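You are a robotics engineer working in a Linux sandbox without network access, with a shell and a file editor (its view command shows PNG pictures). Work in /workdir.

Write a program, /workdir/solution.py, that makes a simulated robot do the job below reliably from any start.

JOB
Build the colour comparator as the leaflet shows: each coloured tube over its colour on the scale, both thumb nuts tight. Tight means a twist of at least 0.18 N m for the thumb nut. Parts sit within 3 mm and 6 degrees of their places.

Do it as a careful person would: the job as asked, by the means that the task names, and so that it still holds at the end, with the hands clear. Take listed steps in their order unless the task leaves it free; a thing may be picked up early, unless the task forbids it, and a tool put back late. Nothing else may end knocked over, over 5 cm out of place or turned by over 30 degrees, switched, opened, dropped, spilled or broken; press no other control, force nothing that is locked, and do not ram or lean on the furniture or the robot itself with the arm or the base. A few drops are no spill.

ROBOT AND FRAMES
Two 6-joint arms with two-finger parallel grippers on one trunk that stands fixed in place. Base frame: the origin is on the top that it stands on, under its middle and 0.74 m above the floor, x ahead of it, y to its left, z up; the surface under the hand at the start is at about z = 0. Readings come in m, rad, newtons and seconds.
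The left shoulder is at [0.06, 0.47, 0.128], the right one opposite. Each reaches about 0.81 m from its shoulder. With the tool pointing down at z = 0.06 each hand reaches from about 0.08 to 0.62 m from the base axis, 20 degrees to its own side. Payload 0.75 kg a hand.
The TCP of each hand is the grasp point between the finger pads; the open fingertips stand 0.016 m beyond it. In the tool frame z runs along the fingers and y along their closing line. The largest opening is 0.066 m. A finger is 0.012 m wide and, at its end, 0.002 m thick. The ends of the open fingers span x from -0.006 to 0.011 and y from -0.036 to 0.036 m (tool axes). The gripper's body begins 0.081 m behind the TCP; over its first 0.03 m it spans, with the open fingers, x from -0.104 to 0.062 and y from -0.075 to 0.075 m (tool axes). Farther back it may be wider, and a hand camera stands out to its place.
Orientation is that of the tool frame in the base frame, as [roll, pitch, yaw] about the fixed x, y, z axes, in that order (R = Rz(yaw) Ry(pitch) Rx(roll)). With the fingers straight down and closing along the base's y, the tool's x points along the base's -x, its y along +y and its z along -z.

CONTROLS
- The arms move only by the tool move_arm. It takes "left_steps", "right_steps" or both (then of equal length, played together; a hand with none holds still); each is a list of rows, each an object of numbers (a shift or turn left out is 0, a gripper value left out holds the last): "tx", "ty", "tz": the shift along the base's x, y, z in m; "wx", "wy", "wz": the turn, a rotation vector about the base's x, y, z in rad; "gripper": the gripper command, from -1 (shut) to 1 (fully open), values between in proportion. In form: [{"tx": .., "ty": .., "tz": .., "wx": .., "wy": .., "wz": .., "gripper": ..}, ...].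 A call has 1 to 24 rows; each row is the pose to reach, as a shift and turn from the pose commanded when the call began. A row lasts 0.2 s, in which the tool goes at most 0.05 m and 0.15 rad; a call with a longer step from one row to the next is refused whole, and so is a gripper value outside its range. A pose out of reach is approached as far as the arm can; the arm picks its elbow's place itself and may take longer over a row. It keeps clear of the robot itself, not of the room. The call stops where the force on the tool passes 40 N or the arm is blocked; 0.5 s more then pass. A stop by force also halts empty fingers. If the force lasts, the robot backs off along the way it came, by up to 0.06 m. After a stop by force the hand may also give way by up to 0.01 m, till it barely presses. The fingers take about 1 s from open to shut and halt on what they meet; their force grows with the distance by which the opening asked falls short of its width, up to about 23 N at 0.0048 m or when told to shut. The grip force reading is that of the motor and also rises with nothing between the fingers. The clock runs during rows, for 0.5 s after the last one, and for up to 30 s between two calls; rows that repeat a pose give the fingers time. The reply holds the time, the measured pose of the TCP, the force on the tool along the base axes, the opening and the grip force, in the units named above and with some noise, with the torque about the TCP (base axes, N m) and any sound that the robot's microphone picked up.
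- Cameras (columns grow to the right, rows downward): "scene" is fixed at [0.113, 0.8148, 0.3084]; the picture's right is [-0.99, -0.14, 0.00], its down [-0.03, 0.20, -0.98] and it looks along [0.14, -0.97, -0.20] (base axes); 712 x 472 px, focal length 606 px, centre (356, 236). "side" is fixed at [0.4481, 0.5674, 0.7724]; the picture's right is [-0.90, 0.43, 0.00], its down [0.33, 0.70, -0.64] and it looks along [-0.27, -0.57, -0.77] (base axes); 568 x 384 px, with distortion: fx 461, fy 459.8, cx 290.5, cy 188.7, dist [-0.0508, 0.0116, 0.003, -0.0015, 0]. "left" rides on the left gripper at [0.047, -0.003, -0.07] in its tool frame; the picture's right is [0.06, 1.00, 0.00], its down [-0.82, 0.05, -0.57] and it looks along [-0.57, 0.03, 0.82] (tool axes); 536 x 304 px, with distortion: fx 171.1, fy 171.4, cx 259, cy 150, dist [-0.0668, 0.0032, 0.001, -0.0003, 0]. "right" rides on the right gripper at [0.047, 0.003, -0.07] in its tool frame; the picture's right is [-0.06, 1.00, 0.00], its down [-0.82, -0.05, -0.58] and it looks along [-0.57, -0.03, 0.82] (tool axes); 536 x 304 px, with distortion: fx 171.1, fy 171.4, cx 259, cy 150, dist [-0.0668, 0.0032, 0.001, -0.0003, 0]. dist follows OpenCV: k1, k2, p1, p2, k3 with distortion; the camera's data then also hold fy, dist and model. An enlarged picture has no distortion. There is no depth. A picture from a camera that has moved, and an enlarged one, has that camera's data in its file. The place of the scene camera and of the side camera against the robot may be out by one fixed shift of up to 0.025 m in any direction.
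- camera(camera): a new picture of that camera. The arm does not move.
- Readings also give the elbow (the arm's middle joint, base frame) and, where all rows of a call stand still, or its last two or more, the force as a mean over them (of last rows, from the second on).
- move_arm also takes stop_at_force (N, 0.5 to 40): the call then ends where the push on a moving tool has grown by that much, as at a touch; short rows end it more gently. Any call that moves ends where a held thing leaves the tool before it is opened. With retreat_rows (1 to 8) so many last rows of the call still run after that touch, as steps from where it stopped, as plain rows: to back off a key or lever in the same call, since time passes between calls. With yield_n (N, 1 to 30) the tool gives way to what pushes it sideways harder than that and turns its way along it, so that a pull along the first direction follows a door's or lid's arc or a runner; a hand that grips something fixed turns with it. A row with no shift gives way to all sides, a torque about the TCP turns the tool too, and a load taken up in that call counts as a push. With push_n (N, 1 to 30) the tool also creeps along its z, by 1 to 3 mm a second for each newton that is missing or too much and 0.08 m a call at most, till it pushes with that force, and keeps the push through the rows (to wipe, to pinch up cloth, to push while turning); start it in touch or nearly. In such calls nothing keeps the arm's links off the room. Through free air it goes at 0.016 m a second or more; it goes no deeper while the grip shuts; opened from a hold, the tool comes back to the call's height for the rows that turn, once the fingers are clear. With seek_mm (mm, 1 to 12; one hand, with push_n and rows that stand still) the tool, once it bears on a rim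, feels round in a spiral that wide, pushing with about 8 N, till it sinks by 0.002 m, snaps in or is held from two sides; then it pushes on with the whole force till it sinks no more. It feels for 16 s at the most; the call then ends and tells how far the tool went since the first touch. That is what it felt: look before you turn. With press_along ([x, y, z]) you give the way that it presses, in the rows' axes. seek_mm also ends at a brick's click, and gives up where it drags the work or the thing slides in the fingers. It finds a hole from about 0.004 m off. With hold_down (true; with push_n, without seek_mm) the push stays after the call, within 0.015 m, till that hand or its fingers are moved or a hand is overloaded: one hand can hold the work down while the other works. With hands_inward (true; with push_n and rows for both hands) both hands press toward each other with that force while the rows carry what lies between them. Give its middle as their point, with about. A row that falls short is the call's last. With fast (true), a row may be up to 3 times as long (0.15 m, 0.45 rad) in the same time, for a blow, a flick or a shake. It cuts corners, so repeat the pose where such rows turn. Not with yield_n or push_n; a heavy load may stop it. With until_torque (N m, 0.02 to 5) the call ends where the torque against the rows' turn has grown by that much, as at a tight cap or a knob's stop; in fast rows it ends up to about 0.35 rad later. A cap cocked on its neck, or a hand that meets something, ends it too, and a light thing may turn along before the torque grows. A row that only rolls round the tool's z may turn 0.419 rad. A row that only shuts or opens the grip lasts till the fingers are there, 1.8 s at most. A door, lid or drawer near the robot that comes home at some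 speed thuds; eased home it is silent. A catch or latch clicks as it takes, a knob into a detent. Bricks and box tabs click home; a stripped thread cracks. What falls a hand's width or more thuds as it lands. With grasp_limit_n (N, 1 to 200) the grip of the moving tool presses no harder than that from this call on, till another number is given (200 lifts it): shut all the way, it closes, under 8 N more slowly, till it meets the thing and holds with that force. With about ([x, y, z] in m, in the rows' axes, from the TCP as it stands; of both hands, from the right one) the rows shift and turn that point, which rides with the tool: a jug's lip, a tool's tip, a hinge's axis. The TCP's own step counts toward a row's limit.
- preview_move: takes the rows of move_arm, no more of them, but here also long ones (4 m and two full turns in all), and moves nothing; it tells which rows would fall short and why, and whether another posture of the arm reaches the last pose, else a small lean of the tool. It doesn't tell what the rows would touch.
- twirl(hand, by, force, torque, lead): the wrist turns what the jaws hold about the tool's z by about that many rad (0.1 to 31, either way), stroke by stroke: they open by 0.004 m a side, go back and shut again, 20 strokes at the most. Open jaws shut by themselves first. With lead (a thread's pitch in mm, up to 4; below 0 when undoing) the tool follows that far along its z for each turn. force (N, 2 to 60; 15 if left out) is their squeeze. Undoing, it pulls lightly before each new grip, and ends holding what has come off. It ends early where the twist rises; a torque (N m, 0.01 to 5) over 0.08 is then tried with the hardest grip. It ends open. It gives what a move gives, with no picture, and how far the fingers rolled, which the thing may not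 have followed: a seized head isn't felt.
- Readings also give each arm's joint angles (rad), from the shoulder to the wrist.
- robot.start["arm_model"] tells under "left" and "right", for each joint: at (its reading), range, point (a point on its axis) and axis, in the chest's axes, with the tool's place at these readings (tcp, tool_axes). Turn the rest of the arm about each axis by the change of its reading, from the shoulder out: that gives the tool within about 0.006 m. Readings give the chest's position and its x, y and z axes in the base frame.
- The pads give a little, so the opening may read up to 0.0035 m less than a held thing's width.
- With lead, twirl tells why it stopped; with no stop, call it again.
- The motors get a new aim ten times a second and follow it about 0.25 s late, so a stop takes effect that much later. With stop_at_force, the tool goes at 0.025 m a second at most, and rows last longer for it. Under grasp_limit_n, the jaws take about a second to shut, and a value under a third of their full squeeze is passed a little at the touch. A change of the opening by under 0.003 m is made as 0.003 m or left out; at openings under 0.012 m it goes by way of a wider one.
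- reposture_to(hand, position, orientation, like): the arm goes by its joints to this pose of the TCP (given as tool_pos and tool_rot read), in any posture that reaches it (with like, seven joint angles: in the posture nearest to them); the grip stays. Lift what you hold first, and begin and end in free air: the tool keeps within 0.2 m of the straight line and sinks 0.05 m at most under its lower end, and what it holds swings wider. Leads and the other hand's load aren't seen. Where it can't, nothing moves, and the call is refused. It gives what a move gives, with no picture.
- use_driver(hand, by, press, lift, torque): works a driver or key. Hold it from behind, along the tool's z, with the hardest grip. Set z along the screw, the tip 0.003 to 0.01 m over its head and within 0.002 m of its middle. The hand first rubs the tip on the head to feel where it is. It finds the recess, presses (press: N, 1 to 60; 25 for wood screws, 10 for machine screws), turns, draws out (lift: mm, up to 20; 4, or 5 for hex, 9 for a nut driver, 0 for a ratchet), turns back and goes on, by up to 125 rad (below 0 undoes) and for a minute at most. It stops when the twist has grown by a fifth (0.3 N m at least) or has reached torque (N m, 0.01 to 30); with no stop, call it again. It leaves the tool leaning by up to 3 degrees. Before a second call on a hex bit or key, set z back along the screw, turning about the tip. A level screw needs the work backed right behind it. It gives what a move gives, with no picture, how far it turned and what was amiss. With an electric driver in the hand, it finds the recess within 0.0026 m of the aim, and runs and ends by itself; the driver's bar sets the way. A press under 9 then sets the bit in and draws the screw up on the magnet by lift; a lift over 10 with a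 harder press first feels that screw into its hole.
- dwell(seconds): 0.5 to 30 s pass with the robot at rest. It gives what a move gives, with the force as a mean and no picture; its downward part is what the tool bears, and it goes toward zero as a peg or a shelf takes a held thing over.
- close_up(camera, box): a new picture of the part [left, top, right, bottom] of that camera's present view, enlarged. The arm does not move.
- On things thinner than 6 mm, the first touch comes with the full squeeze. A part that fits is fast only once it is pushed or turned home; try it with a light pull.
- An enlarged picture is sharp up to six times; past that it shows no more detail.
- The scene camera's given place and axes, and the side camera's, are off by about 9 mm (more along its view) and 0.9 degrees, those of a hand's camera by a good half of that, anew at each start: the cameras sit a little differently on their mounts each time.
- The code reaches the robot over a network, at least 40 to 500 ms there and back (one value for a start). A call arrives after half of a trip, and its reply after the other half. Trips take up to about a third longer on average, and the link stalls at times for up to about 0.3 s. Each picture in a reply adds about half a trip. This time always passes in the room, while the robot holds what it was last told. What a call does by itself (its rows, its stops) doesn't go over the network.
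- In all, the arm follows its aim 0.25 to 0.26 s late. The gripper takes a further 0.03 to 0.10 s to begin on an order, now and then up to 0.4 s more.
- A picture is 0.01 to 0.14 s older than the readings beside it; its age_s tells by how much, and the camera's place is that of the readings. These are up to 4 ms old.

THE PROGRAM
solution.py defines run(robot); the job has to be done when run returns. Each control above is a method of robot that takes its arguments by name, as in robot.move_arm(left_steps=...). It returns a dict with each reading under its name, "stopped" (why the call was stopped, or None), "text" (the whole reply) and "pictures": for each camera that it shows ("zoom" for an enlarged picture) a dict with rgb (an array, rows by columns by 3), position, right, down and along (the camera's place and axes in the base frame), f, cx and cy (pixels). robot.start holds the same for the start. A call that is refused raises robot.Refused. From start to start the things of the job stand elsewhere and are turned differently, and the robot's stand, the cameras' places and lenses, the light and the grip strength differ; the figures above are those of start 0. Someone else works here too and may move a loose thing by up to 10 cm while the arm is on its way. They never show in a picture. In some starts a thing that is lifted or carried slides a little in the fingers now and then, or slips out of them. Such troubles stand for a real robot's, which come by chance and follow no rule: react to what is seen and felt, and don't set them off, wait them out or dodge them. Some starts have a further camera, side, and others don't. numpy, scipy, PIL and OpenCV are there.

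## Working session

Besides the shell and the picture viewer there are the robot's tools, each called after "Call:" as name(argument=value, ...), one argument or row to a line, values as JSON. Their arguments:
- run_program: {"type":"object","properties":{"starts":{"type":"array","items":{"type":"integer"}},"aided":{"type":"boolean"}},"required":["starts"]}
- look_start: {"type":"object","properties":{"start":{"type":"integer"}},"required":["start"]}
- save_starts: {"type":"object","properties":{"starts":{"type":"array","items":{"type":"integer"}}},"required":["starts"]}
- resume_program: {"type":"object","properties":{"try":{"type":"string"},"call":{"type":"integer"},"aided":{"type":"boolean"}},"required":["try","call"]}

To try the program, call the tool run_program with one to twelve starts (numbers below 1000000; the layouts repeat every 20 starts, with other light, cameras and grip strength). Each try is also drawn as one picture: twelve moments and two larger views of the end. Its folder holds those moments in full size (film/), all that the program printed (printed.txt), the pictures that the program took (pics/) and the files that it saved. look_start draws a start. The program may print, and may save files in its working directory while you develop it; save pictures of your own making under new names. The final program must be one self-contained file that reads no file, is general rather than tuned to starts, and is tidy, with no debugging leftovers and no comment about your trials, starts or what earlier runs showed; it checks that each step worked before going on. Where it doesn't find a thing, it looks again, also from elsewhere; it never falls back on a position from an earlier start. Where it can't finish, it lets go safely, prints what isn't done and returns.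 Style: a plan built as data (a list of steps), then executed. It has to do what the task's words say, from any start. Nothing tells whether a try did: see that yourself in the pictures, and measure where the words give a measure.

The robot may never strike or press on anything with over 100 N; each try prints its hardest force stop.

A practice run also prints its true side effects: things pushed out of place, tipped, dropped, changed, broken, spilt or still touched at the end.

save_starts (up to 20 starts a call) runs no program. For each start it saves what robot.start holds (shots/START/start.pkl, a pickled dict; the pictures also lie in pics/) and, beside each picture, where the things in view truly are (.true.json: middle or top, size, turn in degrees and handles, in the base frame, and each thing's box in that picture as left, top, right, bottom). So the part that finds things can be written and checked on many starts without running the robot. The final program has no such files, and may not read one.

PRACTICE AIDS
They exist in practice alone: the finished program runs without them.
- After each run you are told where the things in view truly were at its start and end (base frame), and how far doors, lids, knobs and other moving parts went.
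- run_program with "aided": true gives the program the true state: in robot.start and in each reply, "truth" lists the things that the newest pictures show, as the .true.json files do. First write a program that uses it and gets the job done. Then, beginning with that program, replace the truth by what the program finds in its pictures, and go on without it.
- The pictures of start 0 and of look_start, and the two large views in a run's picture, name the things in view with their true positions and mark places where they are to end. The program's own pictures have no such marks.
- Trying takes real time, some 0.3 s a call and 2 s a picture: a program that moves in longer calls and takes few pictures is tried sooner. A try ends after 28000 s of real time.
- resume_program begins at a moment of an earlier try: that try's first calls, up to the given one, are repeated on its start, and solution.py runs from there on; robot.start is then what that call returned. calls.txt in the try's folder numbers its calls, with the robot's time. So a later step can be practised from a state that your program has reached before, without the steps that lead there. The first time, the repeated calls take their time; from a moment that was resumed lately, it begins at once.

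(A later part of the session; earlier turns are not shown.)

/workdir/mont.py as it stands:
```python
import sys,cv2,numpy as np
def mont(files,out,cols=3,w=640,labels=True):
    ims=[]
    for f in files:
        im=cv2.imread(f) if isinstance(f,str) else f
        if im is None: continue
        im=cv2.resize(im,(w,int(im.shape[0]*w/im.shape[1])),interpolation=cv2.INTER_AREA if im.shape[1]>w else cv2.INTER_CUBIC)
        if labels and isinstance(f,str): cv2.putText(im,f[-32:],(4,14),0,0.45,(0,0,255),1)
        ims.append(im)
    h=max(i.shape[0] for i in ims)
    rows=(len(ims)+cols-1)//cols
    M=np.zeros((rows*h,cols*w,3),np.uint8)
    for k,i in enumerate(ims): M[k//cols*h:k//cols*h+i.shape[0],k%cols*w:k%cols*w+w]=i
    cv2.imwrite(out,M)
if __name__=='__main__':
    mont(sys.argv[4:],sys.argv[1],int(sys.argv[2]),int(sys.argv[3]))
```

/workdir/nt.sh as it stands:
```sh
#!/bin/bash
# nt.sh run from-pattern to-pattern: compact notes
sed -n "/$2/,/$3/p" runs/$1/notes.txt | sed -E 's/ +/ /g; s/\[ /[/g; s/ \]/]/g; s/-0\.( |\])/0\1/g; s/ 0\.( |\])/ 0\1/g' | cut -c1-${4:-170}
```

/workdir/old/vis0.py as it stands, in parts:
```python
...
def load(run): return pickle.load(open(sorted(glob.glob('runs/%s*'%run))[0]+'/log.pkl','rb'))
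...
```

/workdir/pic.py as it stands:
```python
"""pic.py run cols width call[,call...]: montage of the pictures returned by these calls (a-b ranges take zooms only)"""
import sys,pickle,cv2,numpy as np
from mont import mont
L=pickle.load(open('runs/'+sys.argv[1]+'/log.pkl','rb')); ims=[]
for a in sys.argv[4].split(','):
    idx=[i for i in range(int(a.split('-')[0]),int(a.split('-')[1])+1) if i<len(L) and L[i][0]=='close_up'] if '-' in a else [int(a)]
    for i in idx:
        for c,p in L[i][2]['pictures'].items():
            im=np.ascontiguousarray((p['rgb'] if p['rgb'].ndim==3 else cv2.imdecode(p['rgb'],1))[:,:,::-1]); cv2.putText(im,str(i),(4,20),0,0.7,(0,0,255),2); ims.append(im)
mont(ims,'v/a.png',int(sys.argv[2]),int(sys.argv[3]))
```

Call:
run_program(
  starts=[44,45,47,48,49,50],
  aided=true,
)

```text
start 44: the program ran to its end; ended at 1302 s after 858 calls; force stops 0; side effects: cmp cell1 is still touched; picture: runs/020_start44/film.png
truly, at the start (base frame, m): comparator block middle [0.222, -0.105, 0.057], turned -81.0 degrees; red standard tube middle [0.356, 0.183, 0.04], turned -104.0 degrees; orange standard tube middle [0.309, 0.245, 0.04], turned -104.0 degrees; yellow standard tube middle [0.414, 0.169, 0.04], turned -104.0 degrees; green standard tube middle [0.286, 0.148, 0.04], turned -104.0 degrees; teal standard tube middle [0.344, 0.134, 0.04], turned -104.0 degrees; blue standard tube middle [0.298, 0.197, 0.04], turned -104.0 degrees; purple standard tube middle [0.368, 0.231, 0.04], turned -104.0 degrees; long sample cell middle [0.426, 0.217, 0.064], turned -104.0 degrees; long sample cell middle [0.402, 0.12, 0.064], turned -104.0 degrees; milky screen middle [0.38, -0.343, 0.029], turned 180.0 degrees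; top bar middle [0.38, -0.295, 0.018], turned 180.0 degrees; thumb nut middle [0.385, -0.221, 0.008], turned -113.0 degrees; thumb nut middle [0.16, -0.342, 0.008], turned -84.0 degrees; tube block middle [0.356, 0.183, 0.014], turned -104.0 degrees; parts rest middle [0.38, -0.318, 0.01], turned 180.0 degrees
truly, at the end (base frame, m): comparator block middle [0.221, -0.108, 0.057], turned -81.0 degrees; red standard tube middle [0.202, -0.001, 0.057], turned 21.0 degrees; orange standard tube middle [0.205, -0.025, 0.057], turned 9.0 degrees; yellow standard tube middle [0.21, -0.048, 0.057], turned 59.0 degrees; green standard tube middle [0.214, -0.072, 0.057], turned -114.0 degrees; teal standard tube middle [0.216, -0.096, 0.057], turned -95.0 degrees; blue standard tube middle [0.221, -0.12, 0.057], turned -25.0 degrees; purple standard tube middle [0.225, -0.144, 0.057], turned 159.0 degrees; long sample cell middle [0.426, 0.217, 0.064], turned -104.0 degrees; long sample cell middle [0.232, -0.177, 0.182], turned -175.0 degrees; milky screen middle [0.233, -0.105, 0.047], turned -81.0 degrees; top bar middle [0.217, -0.107, 0.097], turned -81.0 degrees; thumb nut middle [0.198, 0.024, 0.109], turned -155.0 degrees; thumb nut middle [0.239, -0.241, 0.109], turned -81.0 degrees; parts rest middle [0.38, -0.317, 0.01], turned 180.0 degrees; tube block middle [0.356, 0.183, 0.014], turned -103.0 degrees
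trouble: the comparator block is not where it was
trouble: the comparator block is not where it was
trouble: the comparator block is not where it was
trouble: the comparator block is not where it was
trouble: the comparator block is not where it was
trouble: the comparator block is not where it was
Stopped: the comparator block is not where it was. Not done: put a long cell in at TEST; put a long cell in at BLANK; take the hands clear.
calls 858 cpu 57

start 45: the program ran to its end; ended at 219 s after 155 calls; force stops 0; side effects: cmp screen is still touched; picture: runs/020_start45/film.png
truly, at the start (base frame, m): comparator block middle [0.323, 0.108, 0.057], turned -127.0 degrees; red standard tube middle [0.367, 0.375, 0.04], turned -84.0 degrees; orange standard tube middle [0.302, 0.418, 0.04], turned -84.0 degrees; yellow standard tube middle [0.427, 0.382, 0.04], turned -84.0 degrees; green standard tube middle [0.313, 0.319, 0.04], turned -84.0 degrees; teal standard tube middle [0.373, 0.325, 0.04], turned -84.0 degrees; blue standard tube middle [0.308, 0.368, 0.04], turned -84.0 degrees; purple standard tube middle [0.362, 0.425, 0.04], turned -84.0 degrees; long sample cell middle [0.421, 0.432, 0.064], turned -84.0 degrees; long sample cell middle [0.432, 0.332, 0.064], turned -84.0 degrees; milky screen middle [0.341, -0.205, 0.029], turned -180.0 degrees; top bar middle [0.341, -0.157, 0.018], turned -180.0 degrees; thumb nut middle [0.414, -0.364, 0.008], turned 14.0 degrees; thumb nut middle [0.426, -0.075, 0.008], turned 170.0 degrees; tube block middle [0.367, 0.375, 0.014], turned -84.0 degrees; parts rest middle [0.341, -0.18, 0.01], turned -180.0 degrees
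truly, at the end (base frame, m): comparator block middle [0.323, 0.108, 0.057], turned -127.0 degrees; red standard tube middle [0.367, 0.375, 0.04], turned -84.0 degrees; orange standard tube middle [0.302, 0.418, 0.04], turned -84.0 degrees; yellow standard tube middle [0.427, 0.382, 0.04], turned -84.0 degrees; green standard tube middle [0.313, 0.319, 0.04], turned -84.0 degrees; teal standard tube middle [0.373, 0.325, 0.04], turned -84.0 degrees; blue standard tube middle [0.308, 0.368, 0.04], turned -84.0 degrees; purple standard tube middle [0.362, 0.425, 0.04], turned -84.0 degrees; long sample cell middle [0.421, 0.432, 0.064], turned -84.0 degrees; long sample cell middle [0.432, 0.332, 0.064], turned -84.0 degrees; milky screen middle [0.334, 0.104, 0.122], turned 53.0 degrees; top bar middle [0.341, -0.157, 0.018], turned -180.0 degrees; thumb nut middle [0.414, -0.364, 0.008], turned 14.0 degrees; thumb nut middle [0.426, -0.075, 0.008], turned 170.0 degrees; tube block middle [0.367, 0.375, 0.014], turned -84.0 degrees; leaflet middle [0.624, 0.076, 0.133], turned -85.0 degrees
trouble: the screen is not seen in the fingers
Stopped: the right arm found no free way. Not done: stand the screen in its slot; put the red tube over its colour; put the orange tube over its colour; put the yellow tube over its colour; put the green tube over its colour; put the teal tube over its colour; put the blue tube over its colour; put the purple tube over its colour; lay the top bar on the posts; set a thumb nut on the left stud; screw the left thumb nut tight; set a thumb nut on the right stud; screw the right thumb nut tight; put a long cell in at TEST; put a long cell in at BLANK; take the hands clear.
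calls 155 cpu 21

start 47: the program ran to its end; ended at 1335 s after 792 calls; force stops 0; side effects: none; picture: runs/020_start47/film.png
truly, at the start (base frame, m): comparator block middle [0.207, 0.013, 0.057], turned -134.0 degrees; red standard tube middle [0.253, 0.272, 0.04], turned -74.0 degrees; orange standard tube middle [0.181, 0.303, 0.04], turned -74.0 degrees; yellow standard tube middle [0.31, 0.289, 0.04], turned -74.0 degrees; green standard tube middle [0.209, 0.207, 0.04], turned -74.0 degrees; teal standard tube middle [0.267, 0.224, 0.04], turned -74.0 degrees; blue standard tube middle [0.195, 0.255, 0.04], turned -74.0 degrees; purple standard tube middle [0.238, 0.32, 0.04], turned -74.0 degrees; long sample cell middle [0.296, 0.337, 0.064], turned -74.0 degrees; long sample cell middle [0.324, 0.241, 0.064], turned -74.0 degrees; milky screen middle [0.262, -0.331, 0.029], turned 166.0 degrees; top bar middle [0.274, -0.284, 0.018], turned 166.0 degrees; thumb nut middle [0.26, -0.414, 0.008], turned 142.0 degrees; thumb nut middle [0.281, -0.16, 0.008], turned 101.0 degrees; tube block middle [0.253, 0.272, 0.014], turned -74.0 degrees; leaflet middle [0.567, 0.063, 0.133], turned -88.0 degrees
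truly, at the end (base frame, m): comparator block middle [0.205, 0.015, 0.057], turned -133.0 degrees; red standard tube middle [0.277, 0.096, 0.057], turned 17.0 degrees; orange standard tube middle [0.26, 0.078, 0.057], turned 63.0 degrees; yellow standard tube middle [0.244, 0.061, 0.057], turned 32.0 degrees; green standard tube middle [0.228, 0.043, 0.057], turned 17.0 degrees; teal standard tube middle [0.212, 0.025, 0.057], turned 152.0 degrees; blue standard tube middle [0.196, 0.007, 0.057], turned 16.0 degrees; purple standard tube middle [0.18, -0.011, 0.057], turned 168.0 degrees; long sample cell middle [0.157, -0.034, 0.081], turned -102.0 degrees; long sample cell middle [0.137, -0.056, 0.081], turned -163.0 degrees; milky screen middle [0.214, 0.007, 0.047], turned -133.0 degrees; top bar middle [0.204, 0.017, 0.097], turned -133.0 degrees; thumb nut middle [0.113, -0.082, 0.109], turned 138.0 degrees; thumb nut middle [0.295, 0.115, 0.109], turned 110.0 degrees; parts rest middle [0.268, -0.307, 0.01], turned 166.0 degrees; tube block middle [0.253, 0.272, 0.014], turned -74.0 degrees
The colour comparator is built.
calls 792 cpu 49

start 48: the program ran to its end; ended at 1372 s after 789 calls; force stops 0; side effects: cmp purple is still touched; picture: runs/020_start48/film.png
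truly, at the start (base frame, m): comparator block middle [0.33, -0.034, 0.057], turned -30.0 degrees; red standard tube middle [0.244, 0.284, 0.04], turned -113.0 degrees; orange standard tube middle [0.208, 0.354, 0.04], turned -113.0 degrees; yellow standard tube middle [0.299, 0.261, 0.04], turned -113.0 degrees; green standard tube middle [0.169, 0.262, 0.04], turned -113.0 degrees; teal standard tube middle [0.224, 0.238, 0.04], turned -113.0 degrees; blue standard tube middle [0.189, 0.308, 0.04], turned -113.0 degrees; purple standard tube middle [0.263, 0.33, 0.04], turned -113.0 degrees; long sample cell middle [0.319, 0.307, 0.064], turned -113.0 degrees; long sample cell middle [0.279, 0.215, 0.064], turned -113.0 degrees; milky screen middle [0.335, -0.319, 0.029], turned -171.0 degrees; top bar middle [0.328, -0.272, 0.018], turned -171.0 degrees; thumb nut middle [0.203, -0.422, 0.008], turned 16.0 degrees; thumb nut middle [0.449, -0.406, 0.008], turned 88.0 degrees; tube block middle [0.244, 0.284, 0.014], turned -113.0 degrees; parts rest middle [0.331, -0.294, 0.01], turned -171.0 degrees
truly, at the end (base frame, m): comparator block middle [0.33, -0.036, 0.057], turned -29.0 degrees; red standard tube middle [0.235, 0.015, 0.057], turned -53.0 degrees; orange standard tube middle [0.256, 0.003, 0.057], turned -45.0 degrees; yellow standard tube middle [0.276, -0.008, 0.057], turned -43.0 degrees; green standard tube middle [0.298, -0.02, 0.057], turned -59.0 degrees; teal standard tube middle [0.318, -0.032, 0.057], turned -103.0 degrees; blue standard tube middle [0.339, -0.044, 0.057], turned -102.0 degrees; purple standard tube middle [0.252, 0.422, 0.208], turned -93.0 degrees; long sample cell middle [0.319, 0.307, 0.064], turned -113.0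 degrees; long sample cell middle [0.279, 0.215, 0.064], turned -113.0 degrees; milky screen middle [0.336, -0.025, 0.047], turned -29.0 degrees; top bar middle [0.328, -0.272, 0.018], turned -171.0 degrees; thumb nut middle [0.203, -0.422, 0.008], turned 16.0 degrees; thumb nut middle [0.449, -0.406, 0.008], turned 88.0 degrees; tube block middle [0.244, 0.284, 0.014], turned -113.0 degrees; leaflet middle [0.641, 0.066, 0.133], turned -90.0 degrees
trouble: the purple tube did not go in
trouble: the purple tube did not go in
trouble: the purple tube did not go in
trouble: the purple tube cannot be seated from this grasp
trouble: the purple tube cannot be seated from this grasp
trouble: the purple tube cannot be seated from this grasp
Stopped: the purple tube cannot be seated from this grasp. Not done: put the purple tube over its colour; lay the top bar on the posts; set a thumb nut on the left stud; screw the left thumb nut tight; set a thumb nut on the right stud; screw the right thumb nut tight; put a long cell in at TEST; put a long cell in at BLANK; take the hands clear.
calls 789 cpu 50

start 49: the program ran to its end; ended at 936 s after 838 calls; force stops 0; side effects: none; picture: runs/020_start49/film.png
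truly, at the start (base frame, m): comparator block middle [0.193, -0.062, 0.057], turned -93.0 degrees; red standard tube middle [0.152, 0.228, 0.04], turned -85.0 degrees; orange standard tube middle [0.088, 0.272, 0.04], turned -85.0 degrees; yellow standard tube middle [0.212, 0.233, 0.04], turned -85.0 degrees; green standard tube middle [0.097, 0.173, 0.04], turned -85.0 degrees; teal standard tube middle [0.157, 0.178, 0.04], turned -85.0 degrees; blue standard tube middle [0.092, 0.222, 0.04], turned -85.0 degrees; purple standard tube middle [0.148, 0.278, 0.04], turned -85.0 degrees; long sample cell middle [0.207, 0.283, 0.064], turned -85.0 degrees; long sample cell middle [0.216, 0.184, 0.064], turned -85.0 degrees; milky screen middle [0.204, -0.362, 0.029], turned 169.0 degrees; top bar middle [0.213, -0.315, 0.018], turned 169.0 degrees; thumb nut middle [0.102, -0.179, 0.008], turned -46.0 degrees; thumb nut middle [0.308, -0.041, 0.008], turned -39.0 degrees; leaflet middle [0.502, -0.038, 0.133], turned -98.0 degrees; tube block middle [0.152, 0.228, 0.014], turned -85.0 degrees
truly, at the end (base frame, m): comparator block middle [0.191, -0.062, 0.057], turned -94.0 degrees; red standard tube middle [0.196, 0.046, 0.057], turned 56.0 degrees; orange standard tube middle [0.195, 0.022, 0.057], turned -79.0 degrees; yellow standard tube middle [0.193, -0.003, 0.057], turned -79.0 degrees; green standard tube middle [0.192, -0.026, 0.057], turned -79.0 degrees; teal standard tube middle [0.19, -0.051, 0.057], turned -169.0 degrees; blue standard tube middle [0.188, -0.074, 0.057], turned -79.0 degrees; purple standard tube middle [0.187, -0.098, 0.057], turned -139.0 degrees; long sample cell middle [0.184, -0.13, 0.081], turned -109.0 degrees; long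 sample cell middle [0.183, -0.161, 0.081], turned -34.0 degrees; milky screen middle [0.203, -0.062, 0.047], turned -94.0 degrees; top bar middle [0.189, -0.062, 0.097], turned -94.0 degrees; thumb nut middle [0.18, -0.196, 0.109], turned -99.0 degrees; thumb nut middle [0.198, 0.072, 0.109], turned -63.0 degrees; parts rest middle [0.208, -0.338, 0.01], turned 168.0 degrees; tube block middle [0.152, 0.228, 0.014], turned -85.0 degrees
The colour comparator is built.
calls 838 cpu 52

start 50: the program ran to its end; ended at 923 s after 689 calls; force stops 0; side effects: none; picture: runs/020_start50/film.png
truly, at the start (base frame, m): comparator block middle [0.218, 0.058, 0.057], turned 132.0 degrees; red standard tube middle [0.347, 0.357, 0.04], turned -90.0 degrees; orange standard tube middle [0.287, 0.407, 0.04], turned -90.0 degrees; yellow standard tube middle [0.407, 0.358, 0.04], turned -90.0 degrees; green standard tube middle [0.288, 0.307, 0.04], turned -90.0 degrees; teal standard tube middle [0.348, 0.307, 0.04], turned -90.0 degrees; blue standard tube middle [0.287, 0.357, 0.04], turned -90.0 degrees; purple standard tube middle [0.347, 0.407, 0.04], turned -90.0 degrees; long sample cell middle [0.407, 0.408, 0.064], turned -90.0 degrees; long sample cell middle [0.408, 0.308, 0.064], turned -90.0 degrees; milky screen middle [0.325, -0.196, 0.029], turned 164.0 degrees; top bar middle [0.339, -0.15, 0.018], turned 164.0 degrees; thumb nut middle [0.158, -0.37, 0.008], turned -41.0 degrees; thumb nut middle [0.325, -0.28, 0.008], turned -66.0 degrees; tube block middle [0.347, 0.357, 0.014], turned -90.0 degrees; sample bottle middle [0.698, -0.43, 0.068], turned -105.0 degrees
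truly, at the end (base frame, m): comparator block middle [0.217, 0.055, 0.057], turned 131.0 degrees; red standard tube middle [0.291, -0.025, 0.057], turned 102.0 degrees; orange standard tube middle [0.275, -0.007, 0.057], turned -34.0 degrees; yellow standard tube middle [0.259, 0.011, 0.057], turned -78.0 degrees; green standard tube middle [0.243, 0.029, 0.057], turned -63.0 degrees; teal standard tube middle [0.227, 0.047, 0.057], turned -153.0 degrees; blue standard tube middle [0.211, 0.064, 0.057], turned -124.0 degrees; purple standard tube middle [0.195, 0.082, 0.057], turned -169.0 degrees; long sample cell middle [0.407, 0.408, 0.064], turned -90.0 degrees; long sample cell middle [0.407, 0.308, 0.064], turned -90.0 degrees; milky screen middle [0.207, 0.047, 0.047], turned -49.0 degrees; top bar middle [0.218, 0.056, 0.098], turned 131.0 degrees; thumb nut middle [0.158, -0.37, 0.008], turned -41.0 degrees; thumb nut middle [0.308, -0.044, 0.109], turned -45.0 degrees; tube block middle [0.347, 0.357, 0.014], turned -90.0 degrees; parts rest middle [0.332, -0.173, 0.01], turned 164.0 degrees
trouble: the fingers missed the thumb nut
trouble: the fingers missed the thumb nut
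trouble: the fingers missed the thumb nut
trouble: the fingers missed the thumb nut
trouble: the fingers missed the thumb nut
trouble: the fingers missed the thumb nut
Stopped: the fingers missed the thumb nut. Not done: set a thumb nut on the right stud; screw the right thumb nut tight; put a long cell in at TEST; put a long cell in at BLANK; take the hands clear.
calls 689 cpu 44
```

```bash
cd /workdir && ./nt.sh 020_start44 'STEP put a long cell in at TEST' 'TROUBLE' 210; echo; sed -n '/TROUBLE/,$p' runs/020_start44/notes.txt | sed -E 's/ +/ /g' | head -12 | cut -c1-200; echo ==== 45; ./nt.sh 020_start45 'STEP stand the screen' 'XXX' 210
```

```text
[782] STEP put a long cell in at TEST
[782] == long_cell right strain 2.5 tilt 45 at [-4.24 0 117.68]
[786] fit 212 0.2s tube rack 0.72/0.61/104 d[-0.2 0.5 0.4 -0.1 0 0.2] | long cell 0.67/0.49/190 d[-0.2 0.5 0.5 -0.1 -0.1 0.1]
[789] fit 213 0.1s tube rack 0.71/0.63/124 d[0. 0.2 -0.4 -0.1 0 0.1] | long cell 0.65/0.56/196 d[0. 0.2 -0.4 0.1 0 0.1]
[790] grasp err [-0.64 -0.99 -0.75 0.09 0.04 0.2]
[791] gap 14.5
[794] fit 214 0.1s long cell 0.67/0.50/138 d[1. 0.4 -0.6 0.2 -0.4 0]
[794] in hand [0.34 -0.01 0.96 -0.15 -0.51 0.09] gap 14.5
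[794] short 0.0 strain 0.5
[797] fit 215 0.0s comparator block 0.00/0.00/0 d[0. 0 0. 0 0. 0]
[797] fit 216 0.0s comparator block 0.00/0.00/0 d[0. 0 0. 0 0. 0]
[797] TROUBLE the comparator block is not where it was

[797] TROUBLE the comparator block is not where it was
[803] fit 217 0.2s comparator block 0.63/0.56/598 d[ 0.9 -1.3 0. -0.1 0. 0.1]
[803] confirm comparator block [0.63]
[803] fit 218 0.4s comparator block 0.63/0.57/598 d[ 0.9 -1.3 0. -0.1 0. 0.1]
[803] short 0.0 strain 0.5
[806] fit 219 0.0s comparator block 0.00/0.00/0 d[0. 0. 0. 0. 0. 0.]
[806] fit 220 0.0s comparator block 0.00/0.00/0 d[0. 0. 0. 0. 0. 0.]
[806] TROUBLE the comparator block is not where it was
[812] fit 221 0.2s comparator block 0.57/0.48/602 d[ 0.2 -0.5 -0.1 -0.1 -0.1 -0.1]
[812] confirm comparator block [0.57]
[816] fit 222 0.0s comparator block 0.95/0.77/298 d[ 0.5 -0.2 0.1 -0.2 0. -0.2]
[816] confirm comparator block [0.95]
==== 45
[72] STEP stand the screen in its slot
[72] == screen right strain 2.7 tilt 30 at [-2.27 0 55.36]
[79] fit 27 0.0s parts rest 0.88/0.82/69 d[0.2 -1.4 0 -0.1 -0.1 -0.1] | screen 0.96/0.94/210 d[0.3 -1.2 0 -0.3 -0.2 -0.1]
[83] fit 28 0.0s parts rest 0.91/0.78/70 d[0.1 0.1 -0.2 0 -0.1 0] | screen 0.88/0.75/233 d[0.2 0.2 -0.1 0 -0.1 0]
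[84] grasp err [-0.37 0.14 0.71 -0.12 -0.07 0]
[85] gap 1.9
[89] fit 29 0.0s screen 0.97/0.92/101 d[0.3 0.4 -0.3 0.6 -0.4 0.4]
[89] in hand [0.82 -0.17 -0.99 -0.7 -0.09 -0.04] gap 1.9
[89] short 0.0 strain 1.8
[94] fit 30 0.0s comparator block 0.92/0.84/217 d[0.3 0.5 0.7 0.2 0 0]
[98] fit 31 0.1s comparator block 0.74/0.57/723 d[-0.7 1.1 1.4 0.2 -0.3 0.2]
[98] fit 32 0.0s screen 0.83/0.58/421 d[-2.3 -0.9 0.8 0.1 0.4 -0.4]
[98] miss (-15, 10, 56, 6) [3.07 -0.79 -2.06 3.44 0.57 -5.32] lean 0.8
[100] miss (-15, 2, 38, 6) [-0.13 -0.81 1.08 -0.02 -0.27 0.04] lean 0.3
[101] fit 33 0.0s comparator block 0.92/0.85/186 d[0.4 0.2 0.1 0.1 -0.1 0]
[105] fit 34 0.1s comparator block 0.78/0.65/924 d[0.1 -0.2 -0.1 0 0 -0.1]
[105] fit 35 0.0s screen 0.89/0.86/402 d[-0.2 -0.5 -0.3 0 -0.1 -0.1]
[105] miss (-15, 2, 38, 6) [-0.07 -0.69 0.6 -0.01 -0.15 0.01] lean 0.2
[107] fit 36 0.0s comparator block 0.91/0.85/165 d[-0.1 0.5 0.3 0.1 0 0.]
[111] fit 37 0.1s comparator block 0.80/0.62/1105 d[0. -0.2 0 0 0. -0.1]
[111] fit 38 0.0s screen 0.80/0.69/353 d[0 -0.2 0.3 0 -0.1 0]
[111] miss (-15, 2, 24, 6) [0.22 -0.97 1.18 0.21 -0.3 1.31] lean 0.1
[113] fit 39 0.0s comparator block 0.87/0.80/174 d[0.1 -0.1 -0.2 0.1 0 0]
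[117] fit 40 0.0s comparator block 0.81/0.63/1116 d[-0.2 -0.1 0.1 0 0. -0.1]
[117] fit 41 0.0s screen 0.82/0.54/353 d[0.5 -0.2 0.2 0 -0.1 0]
[117] miss (-15, -1.7, 23, 6) [-4.33 1.57 0.91 -4.69 2.11 4.7] lean 1.0
[120] miss (-15, 2, 38, 6) [2.26 0.45 -3.01 2.61 0.5 -6.09] lean 0.8
[121] fit 42 0.0s comparator block 0.88/0.80/177 d[0.2 0.1 0 0. 0 0]
[125] fit 43 0.1s comparator block 0.77/0.61/971 d[0. 0.1 0.1 0 0 -0.1]
[125] fit 44 0.0s screen 0.82/0.79/390 d[-0.4 -0.6 -0.4 0 0.3 0]
[125] miss (-15, 2, 38, 6) [2.58 0.68 -2.87 3.04 0.78 -6.87] lean 1.0
[127] miss (-15, 2, 38, 6) [0.57 0.74 -2.89 0.74 -1.19 -4.36] lean 0.5
[128] fit 45 0.0s comparator block 0.88/0.80/180 d[0.1 0.3 0.3 0.1 0 0]
[132] fit 46 0.0s comparator block 0.78/0.65/969 d[0.1 -0.1 0 0 0 -0.1]
[132] fit 47 0.0s screen 0.85/0.86/400 d[-0.1 -0.2 0.1 0 0.1 -0.1]
[132] miss (-15, 2, 38, 6) [0.63 0.58 -2.82 0.83 -1.23 -4.51] lean 0.5
[134] fit 48 0.0s comparator block 0.94/0.89/171 d[0. 0.2 0 0.1 0 0]
[138] fit 49 0.0s comparator block 0.79/0.64/1071 d[0. 0 0 0. 0 0]
[138] fit 50 0.0s screen 0.83/0.42/375 d[0.3 -0.1 0.1 0.1 -0.2 0.1]
[138] miss (-15, 2, 24, 6) [-0.93 -0.19 2.93 -1.08 -1.15 4.46] lean 0.4
[140] fit 51 0.0s comparator block 0.84/0.74/160 d[-0.1 -0.1 0 0. 0 0]
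[144] fit 52 0.1s comparator block 0.80/0.65/1127 d[0.1 0 0 0 0 0]
[144] fit 53 0.0s screen 0.78/0.41/342 d[0 -0.2 0 0 0 0]
[144] miss (-15, -1.7, 23, 6) [0.24 1.59 1.38 0.34 2.65 0.51] lean 0.3
[146] fit 54 0.0s comparator block 0.87/0.77/164 d[0.4 0.2 -0.4 0.1 0 0]
[150] fit 55 0.0s comparator block 0.80/0.66/1092 d[0 -0.2 -0.1 0.1 0 -0.1]
[150] fit 56 0.1s screen 0.68/0.10/372 d[0.6 0 -0.5 0 0.2 -0.1]
[150] fit 57 0.3s screen 0.65/0.07/373 d[0.6 -0.1 -0.5 0 0.2 -0.1]
[150] TROUBLE the screen is not seen in the fingers
```

```bash
cd /workdir && ./nt.sh 020_start48 'STEP put the purple' 'TROUBLE' 200 | head -40; echo ==== 50; ./nt.sh 020_start50 'STEP set a thumb nut on the right' 'XXX' 200 | head -22
```

```text
[447] STEP put the purple tube over its colour
[447] == purple_tube left strain 2.5 tilt 15 at [-0.14 0 70.78]
[452] fit 149 0.0s tube rack 0.86/0.70/161 d[0.4 0.3 -0.2 0 -0.1 -0.1] | purple tube 0.77/0.72/244 d[-0.4 0.3 -0.2 0.1 0 -0.1]
[456] fit 150 0.3s tube rack 0.80/0.65/154 d[0. 0 -0.1 0 -0.1 0] | purple tube 0.78/0.69/230 d[0.1 0 0 0 0.1 0]
[457] grasp err [0.06 0.17 1.11 -0.07 0.16 0.44]
[458] gap 14.399999999999999
[462] fit 151 0.0s purple tube 0.76/0.72/214 d[-0.2 0 0.1 0 0.2 0]
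[462] in hand [-0.13 0.03 -1.32 0 0.02 0] gap 14.399999999999999
[462] short 0.0 strain 3.0
[466] fit 152 0.1s comparator block 0.72/0.66/211 d[-0.1 1.3 -0.5 0.3 0 -0.1]
[466] fit 153 0.0s purple tube 0.81/0.80/214 d[-0.2 0.1 0.3 0.1 0 0]
[466] miss (0, 0, 78, 0) [-0.08 0.03 5.12 -0.08 0.03 5.12] lean 0.7
[468] miss (0, 0, 38, 0) [-1.51 -0.03 -1.74 -1.51 -0.03 -1.74] lean 0.4
[471] fit 154 0.1s comparator block 0.69/0.44/191 d[-0.3 0.3 -0.3 0.1 0 0.1]
[471] fit 155 0.0s purple tube 0.74/0.72/188 d[-0.3 0 0.3 0 0 0]
[471] miss (0, 0, 38, 0) [-1.55 -0.21 -1.06 -1.55 -0.21 -1.06] lean 0.3
[473] miss (0, 0, 38, 0) [-0.73 0.51 -0.81 -0.73 0.51 -0.81] lean 0.4
[476] fit 156 0.1s comparator block 0.72/0.52/186 d[0. 0.5 -0.2 0.1 0 0.1]
[476] fit 157 0.0s purple tube 0.79/0.75/190 d[-0.1 0 -0.3 0 0.3 0]
[476] miss (0, 0, 38, 0) [-0.89 0.09 -0.88 -0.89 0.09 -0.88] lean 0.6
[480] fit 158 0.0s comparator block 0.77/0.57/189 d[0.3 0 0.2 0 0 0.1]
[480] fit 159 0.0s purple tube 0.81/0.82/174 d[-1.1 0.1 0.1 0.1 0.9 0]
[480] miss (0, 0, 25, 0) [-0.92 -0.16 7.22 -0.92 -0.16 7.22] lean 0.5
[483] miss (0, 0, 38, 0) [0.08 0.08 0.52 0.08 0.08 0.52] lean 0.1
[486] fit 160 0.1s comparator block 0.75/0.59/191 d[-0.1 0.3 -0.3 0 0. 0]
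[486] fit 161 0.0s purple tube 0.73/0.75/196 d[0.4 0.1 -0.2 0.1 -0.1 0]
[486] miss (0, 0, 38, 0) [0.52 -0.18 0.68 0.52 -0.18 0.68] lean 0.2
[490] fit 162 0.0s comparator block 0.77/0.54/184 d[0.2 0.3 0 0.1 0 0]
[490] fit 163 0.0s purple tube 0.81/0.81/186 d[-0.8 0.1 0 0. 0.7 0]
[490] miss (0, 0, 25, 0) [-0.01 -1.07 7.99 -0.01 -1.07 7.99] lean 0.2
[493] miss (0, 0, 38, 0) [-0.16 0.1 0.39 -0.16 0.1 0.39] lean 0.1
[496] fit 164 0.0s comparator block 0.74/0.53/188 d[0. 0.2 -0.2 0 0 0]
[496] fit 165 0.0s purple tube 0.76/0.75/191 d[0.3 0 0 0.1 -0.2 0]
[496] miss (0, 0, 38, 0) [0.1 -0.14 0.52 0.1 -0.14 0.52] lean 0.2
[500] fit 166 0.1s comparator block 0.77/0.48/184 d[0.1 0.2 -0.1 0 0 -0.1]
[500] fit 167 0.0s purple tube 0.79/0.78/174 d[-0.7 0 0 0 0.6 0]
[500] miss (0, 0, 25, 0) [-0.39 -0.75 7.51 -0.39 -0.75 7.51] lean 0.2
[503] miss (0, 0, 38, 0) [-0.69 -0.75 -1.01 -0.69 -0.75 -1.01] lean 0.2
[506] fit 168 0.1s comparator block 0.73/0.49/188 d[-0.1 0.1 0 0 0. 0]
[506] fit 169 0.0s purple tube 0.79/0.76/184 d[0.3 0 0 0. -0.2 0]
==== 50
[593] STEP set a thumb nut on the right stud
[593] == thumb_nut right strain 2.7 tilt 30 at [-2.27 0 21.86]
[598] fit 175 0.0s thumb nut 0.98/0.96/166 d[-3. -0.8 0.2 0 0.2 -0.1]
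[601] fit 176 0.0s thumb nut 0.98/0.97/166 d[-0.1 0.4 0 0 0. 0]
[602] grasp err [-42.43 -1.51 -74.37 0.45 -0.63 -0.47]
[603] gap 0.0
[603] TROUBLE the fingers missed the thumb nut
[611] fit 177 0.0s thumb nut 0.88/0.85/170 d[-0.1 0.5 -0.2 0 0 0]
[611] confirm thumb nut [0.88]
[611] fit 178 0.0s thumb nut 0.88/0.85/170 d[-0.1 0.5 -0.2 0 0 0]
[611] == thumb_nut right strain 2.7 tilt 30 at [-2.27 0 21.86]
[615] fit 179 0.0s thumb nut 0.98/0.97/166 d[-0.1 -0.4 0 0 0 0]
[618] fit 180 0.0s thumb nut 0.97/0.95/166 d[-0.4 -0.3 0.1 0 0. 0]
[619] grasp err [-44.71 -1.95 -73.72 0.83 -0.92 -0.46]
[620] gap 0.0
[620] TROUBLE the fingers missed the thumb nut
[628] fit 181 0.0s thumb nut 0.93/0.84/170 d[-0.1 0.1 -0.2 0 0 0]
[628] confirm thumb nut [0.93]
[628] fit 182 0.0s thumb nut 0.93/0.84/170 d[-0.1 0.1 -0.2 0 0 0]
[628] == thumb_nut right strain 2.7 tilt 30 at [-2.27 0 21.86]
[632] fit 183 0.0s thumb nut 0.96/0.93/166 d[0. -0.2 0.2 0 0 0]
[635] fit 184 0.0s thumb nut 0.96/0.91/166 d[-0.2 0 -0.2 0 0.1 0]
```

```bash
cd /workdir && cat > rp.py <<'EOF'
"""rp.py run side a b [t]: replies of calls"""
import pickle,numpy as np,sys
run,side,a,b=sys.argv[1],sys.argv[2],int(sys.argv[3]),int(sys.argv[4])
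L=pickle.load(open('runs/'+run+'/log.pkl','rb'))
for i in range(a,min(b,len(L))):
    n,k,r=L[i]
    if n not in('move_arm','reposture_to'): continue
    rows=k.get(side+'_steps')
    if n=='move_arm' and not rows: continue
    print(i,n[:4],len(rows or []),np.round([rows[-1][x] for x in('tx','ty','tz','wx','wy','wz')],3) if rows else '',r[side+'_tool_pos'],r[side+'_joint angles'],'F',r[side+'_ft_force'],r[side+'_finger_gap'],r['stopped'] or '')
    if len(sys.argv)>5: print('   ',r['text'][:int(sys.argv[5])])
EOF
python3 rp.py 020_start50 right 594 604 330 | cut -c1-420; python3 pic.py 020_start48 3 1600 487,488,489,490,494,495
```

```text
594 move 2 [0. 0. 0. 0. 0. 0.] [0.3041, -0.0473, 0.1442] [1.018, 0.466, 0.0, 1.192, 0.072, 1.478, -2.499] F [0.8, 0.8, -0.3] 0.0462 
    t: 768.7
left_tool_pos: [0.2927, 0.4073, 0.2507]
left_tool_rot: [-3.119, 0.03, 2.908]
left_ft_force: [-0.3, -0.2, -0.8]
left_mean force: [-0.1, 0.02, -0.16]
left_moment: [-0.02, 0.03, -0.02]
left_finger_gap: 0.0658
left_grasp_force: 0.0
left_joint angles: [0.244, -0.407, 0.0, 1.901, 0.023, 1.62, 0.012]
left_elbow: [-0.0021, 0.48
595 move 24 [-0.09  -0.12   0.004  0.329  0.384 -3.001] [0.2169, -0.1644, 0.1518] [1.187, -0.183, 0.0, 2.065, -0.185, 1.0, 0.812] F [3.0, 6.8, -0.2] 0.0462 
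    t: 774.4
left_tool_pos: [0.2926, 0.4073, 0.2507]
left_tool_rot: [-3.119, 0.03, 2.909]
left_ft_force: [0.2, 0.8, 0.4]
left_moment: [-0.04, 0.01, -0.05]
left_finger_gap: 0.0658
left_grasp_force: 0.0
left_joint angles: [0.244, -0.407, 0.0, 1.901, 0.023, 1.62, 0.012]
left_elbow: [-0.0021, 0.4859, 0.4268]
right_tool_pos: [0.2169, -0.
596 move 17 [-0.067 -0.21  -0.107 -0.182 -0.138 -1.576] [0.1474, -0.3735, 0.1026] [1.279, -0.429, 0.0, 2.508, -0.288, 1.461, 2.447] F [-0.5, 0.2, 2.4] 0.0462 
    t: 777.9
left_tool_pos: [0.2926, 0.4073, 0.2507]
left_tool_rot: [-3.119, 0.03, 2.909]
left_ft_force: [-0.2, -1.0, -0.4]
left_moment: [0.0, 0.03, -0.04]
left_finger_gap: 0.0658
left_grasp_force: 0.2
left_joint angles: [0.244, -0.407, 0.0, 1.901, 0.023, 1.62, 0.012]
left_elbow: [-0.0021, 0.4859, 0.4268]
right_tool_pos: [0.1474, -0
599 move 13 [-0.001  0.001 -0.016 -0.    -0.004 -0.003] [0.146, -0.3721, 0.1024] [1.29, -0.421, 0.0, 2.505, -0.284, 1.464, 2.464] F [0.3, 1.9, 1.8] 0.0462 
    t: 781.4
left_tool_pos: [0.2926, 0.4073, 0.2507]
left_tool_rot: [-3.119, 0.03, 2.909]
left_ft_force: [0.4, -0.4, 0.0]
left_moment: [0.01, -0.03, 0.01]
left_finger_gap: 0.0658
left_grasp_force: 0.1
left_joint angles: [0.244, -0.407, 0.0, 1.901, 0.023, 1.62, 0.012]
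left_elbow: [-0.0021, 0.4859, 0.4268]
right_tool_pos: [0.146, -0.3
602 move 23 [ 0.001 -0.002 -0.02  -0.004 -0.007 -0.003] [0.1446, -0.372, 0.1029] [1.299, -0.421, 0.0, 2.505, -0.281, 1.47, 2.464] F [-0.5, 0.5, 2.8] 0.0462 
    t: 786.4
left_tool_pos: [0.2926, 0.4073, 0.2507]
left_tool_rot: [-3.119, 0.03, 2.909]
left_ft_force: [0.0, 0.1, 0.8]
left_moment: [-0.01, 0.02, -0.01]
left_finger_gap: 0.0658
left_grasp_force: 0.1
left_joint angles: [0.244, -0.407, 0.0, 1.901, 0.023, 1.62, 0.012]
left_elbow: [-0.0021, 0.4859, 0.4268]
right_tool_pos: [0.1446, -0.
603 move 2 [0. 0. 0. 0. 0. 0.] [0.145, -0.3724, 0.1017] [1.299, -0.419, 0.0, 2.506, -0.281, 1.466, 2.468] F [-1.3, -0.4, 2.2] 0.0 
    t: 788.2
left_tool_pos: [0.2926, 0.4073, 0.2507]
left_tool_rot: [-3.119, 0.03, 2.909]
left_ft_force: [-0.1, 1.0, 0.0]
left_mean force: [0.02, 0.02, 0.02]
left_moment: [-0.01, 0.02, -0.04]
left_finger_gap: 0.0658
left_grasp_force: 0.0
left_joint angles: [0.244, -0.407, 0.0, 1.901, 0.023, 1.62, 0.012]
left_elbow: [-0.0021, 0.4859,
```

View /workdir/v/a.png

```text
read_image /workdir/v/a.png failed: ret.returncode=1, ret.stderr=b'convert: the picture is 4800x1826 pixels; each side may be at most 4096\n'
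```

```bash
cd /workdir && python3 - <<'EOF'
import pickle
L=pickle.load(open('runs/020_start50/log.pkl','rb'))
for i in (596,602):
    r=L[i][2]; print([k for k in r if not k.startswith(('left','right'))]); print(r['text'][-520:]); print()
print(L[0][2]['arm_model']['right']['range'])
EOF
python3 pic.py 020_start48 3 530 487,488,489,490,494,495
```

```text
['stopped', 'text', 't', 'chest position', 'chest axes', 'truth', 'pictures']
rce: [-0.5, 0.2, 2.4]
right_moment: [-0.14, 0.03, 0.0]
right_finger_gap: 0.0462
right_grasp_force: 0.1
right_joint angles: [1.279, -0.429, 0.0, 2.508, -0.288, 1.461, 2.447]
right_elbow: [0.0399, -0.5379, 0.426]
right hand out of reach, approached as far as the arm can: row 14 (row 14: the arm would meet the robot's body; short by 0.024 m and 0.0 rad)
right joints allow a turn about the tool's z of: [0.0, -2.094]
chest position: [0.0001, 0.0002, 0.1279]
chest axes: [[1.0, 0.0, 0.0], [0.0, 1.0, 0.0], [0.0, 0.0, 1.0]]

['stopped', 'text', 't', 'chest position', 'chest axes', 'truth', 'pictures']
e: [-0.5, 0.5, 2.8]
right_moment: [-0.15, 0.07, -0.09]
right_finger_gap: 0.0462
right_grasp_force: 0.0
right_joint angles: [1.299, -0.421, 0.0, 2.505, -0.281, 1.47, 2.464]
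right_elbow: [0.0419, -0.5359, 0.4262]
right hand out of reach, approached as far as the arm can: row 18 (row 18: the arm would meet the robot's body; short by 0.003 m and 0.0 rad)
right joints allow a turn about the tool's z of: [0.0, -2.094]
chest position: [0.0001, 0.0002, 0.1279]
chest axes: [[1.0, 0.0, 0.0], [0.0, 1.0, 0.0], [0.0, 0.0, 1.0]]

[[-3.05433, 3.05433], [-1.81514, 1.22173], [0.0, 0.0], [0.03491, 3.10669], [-3.05433, 3.05433], [-1.8326, 2.19911], [-3.05433, 3.05433]]
```

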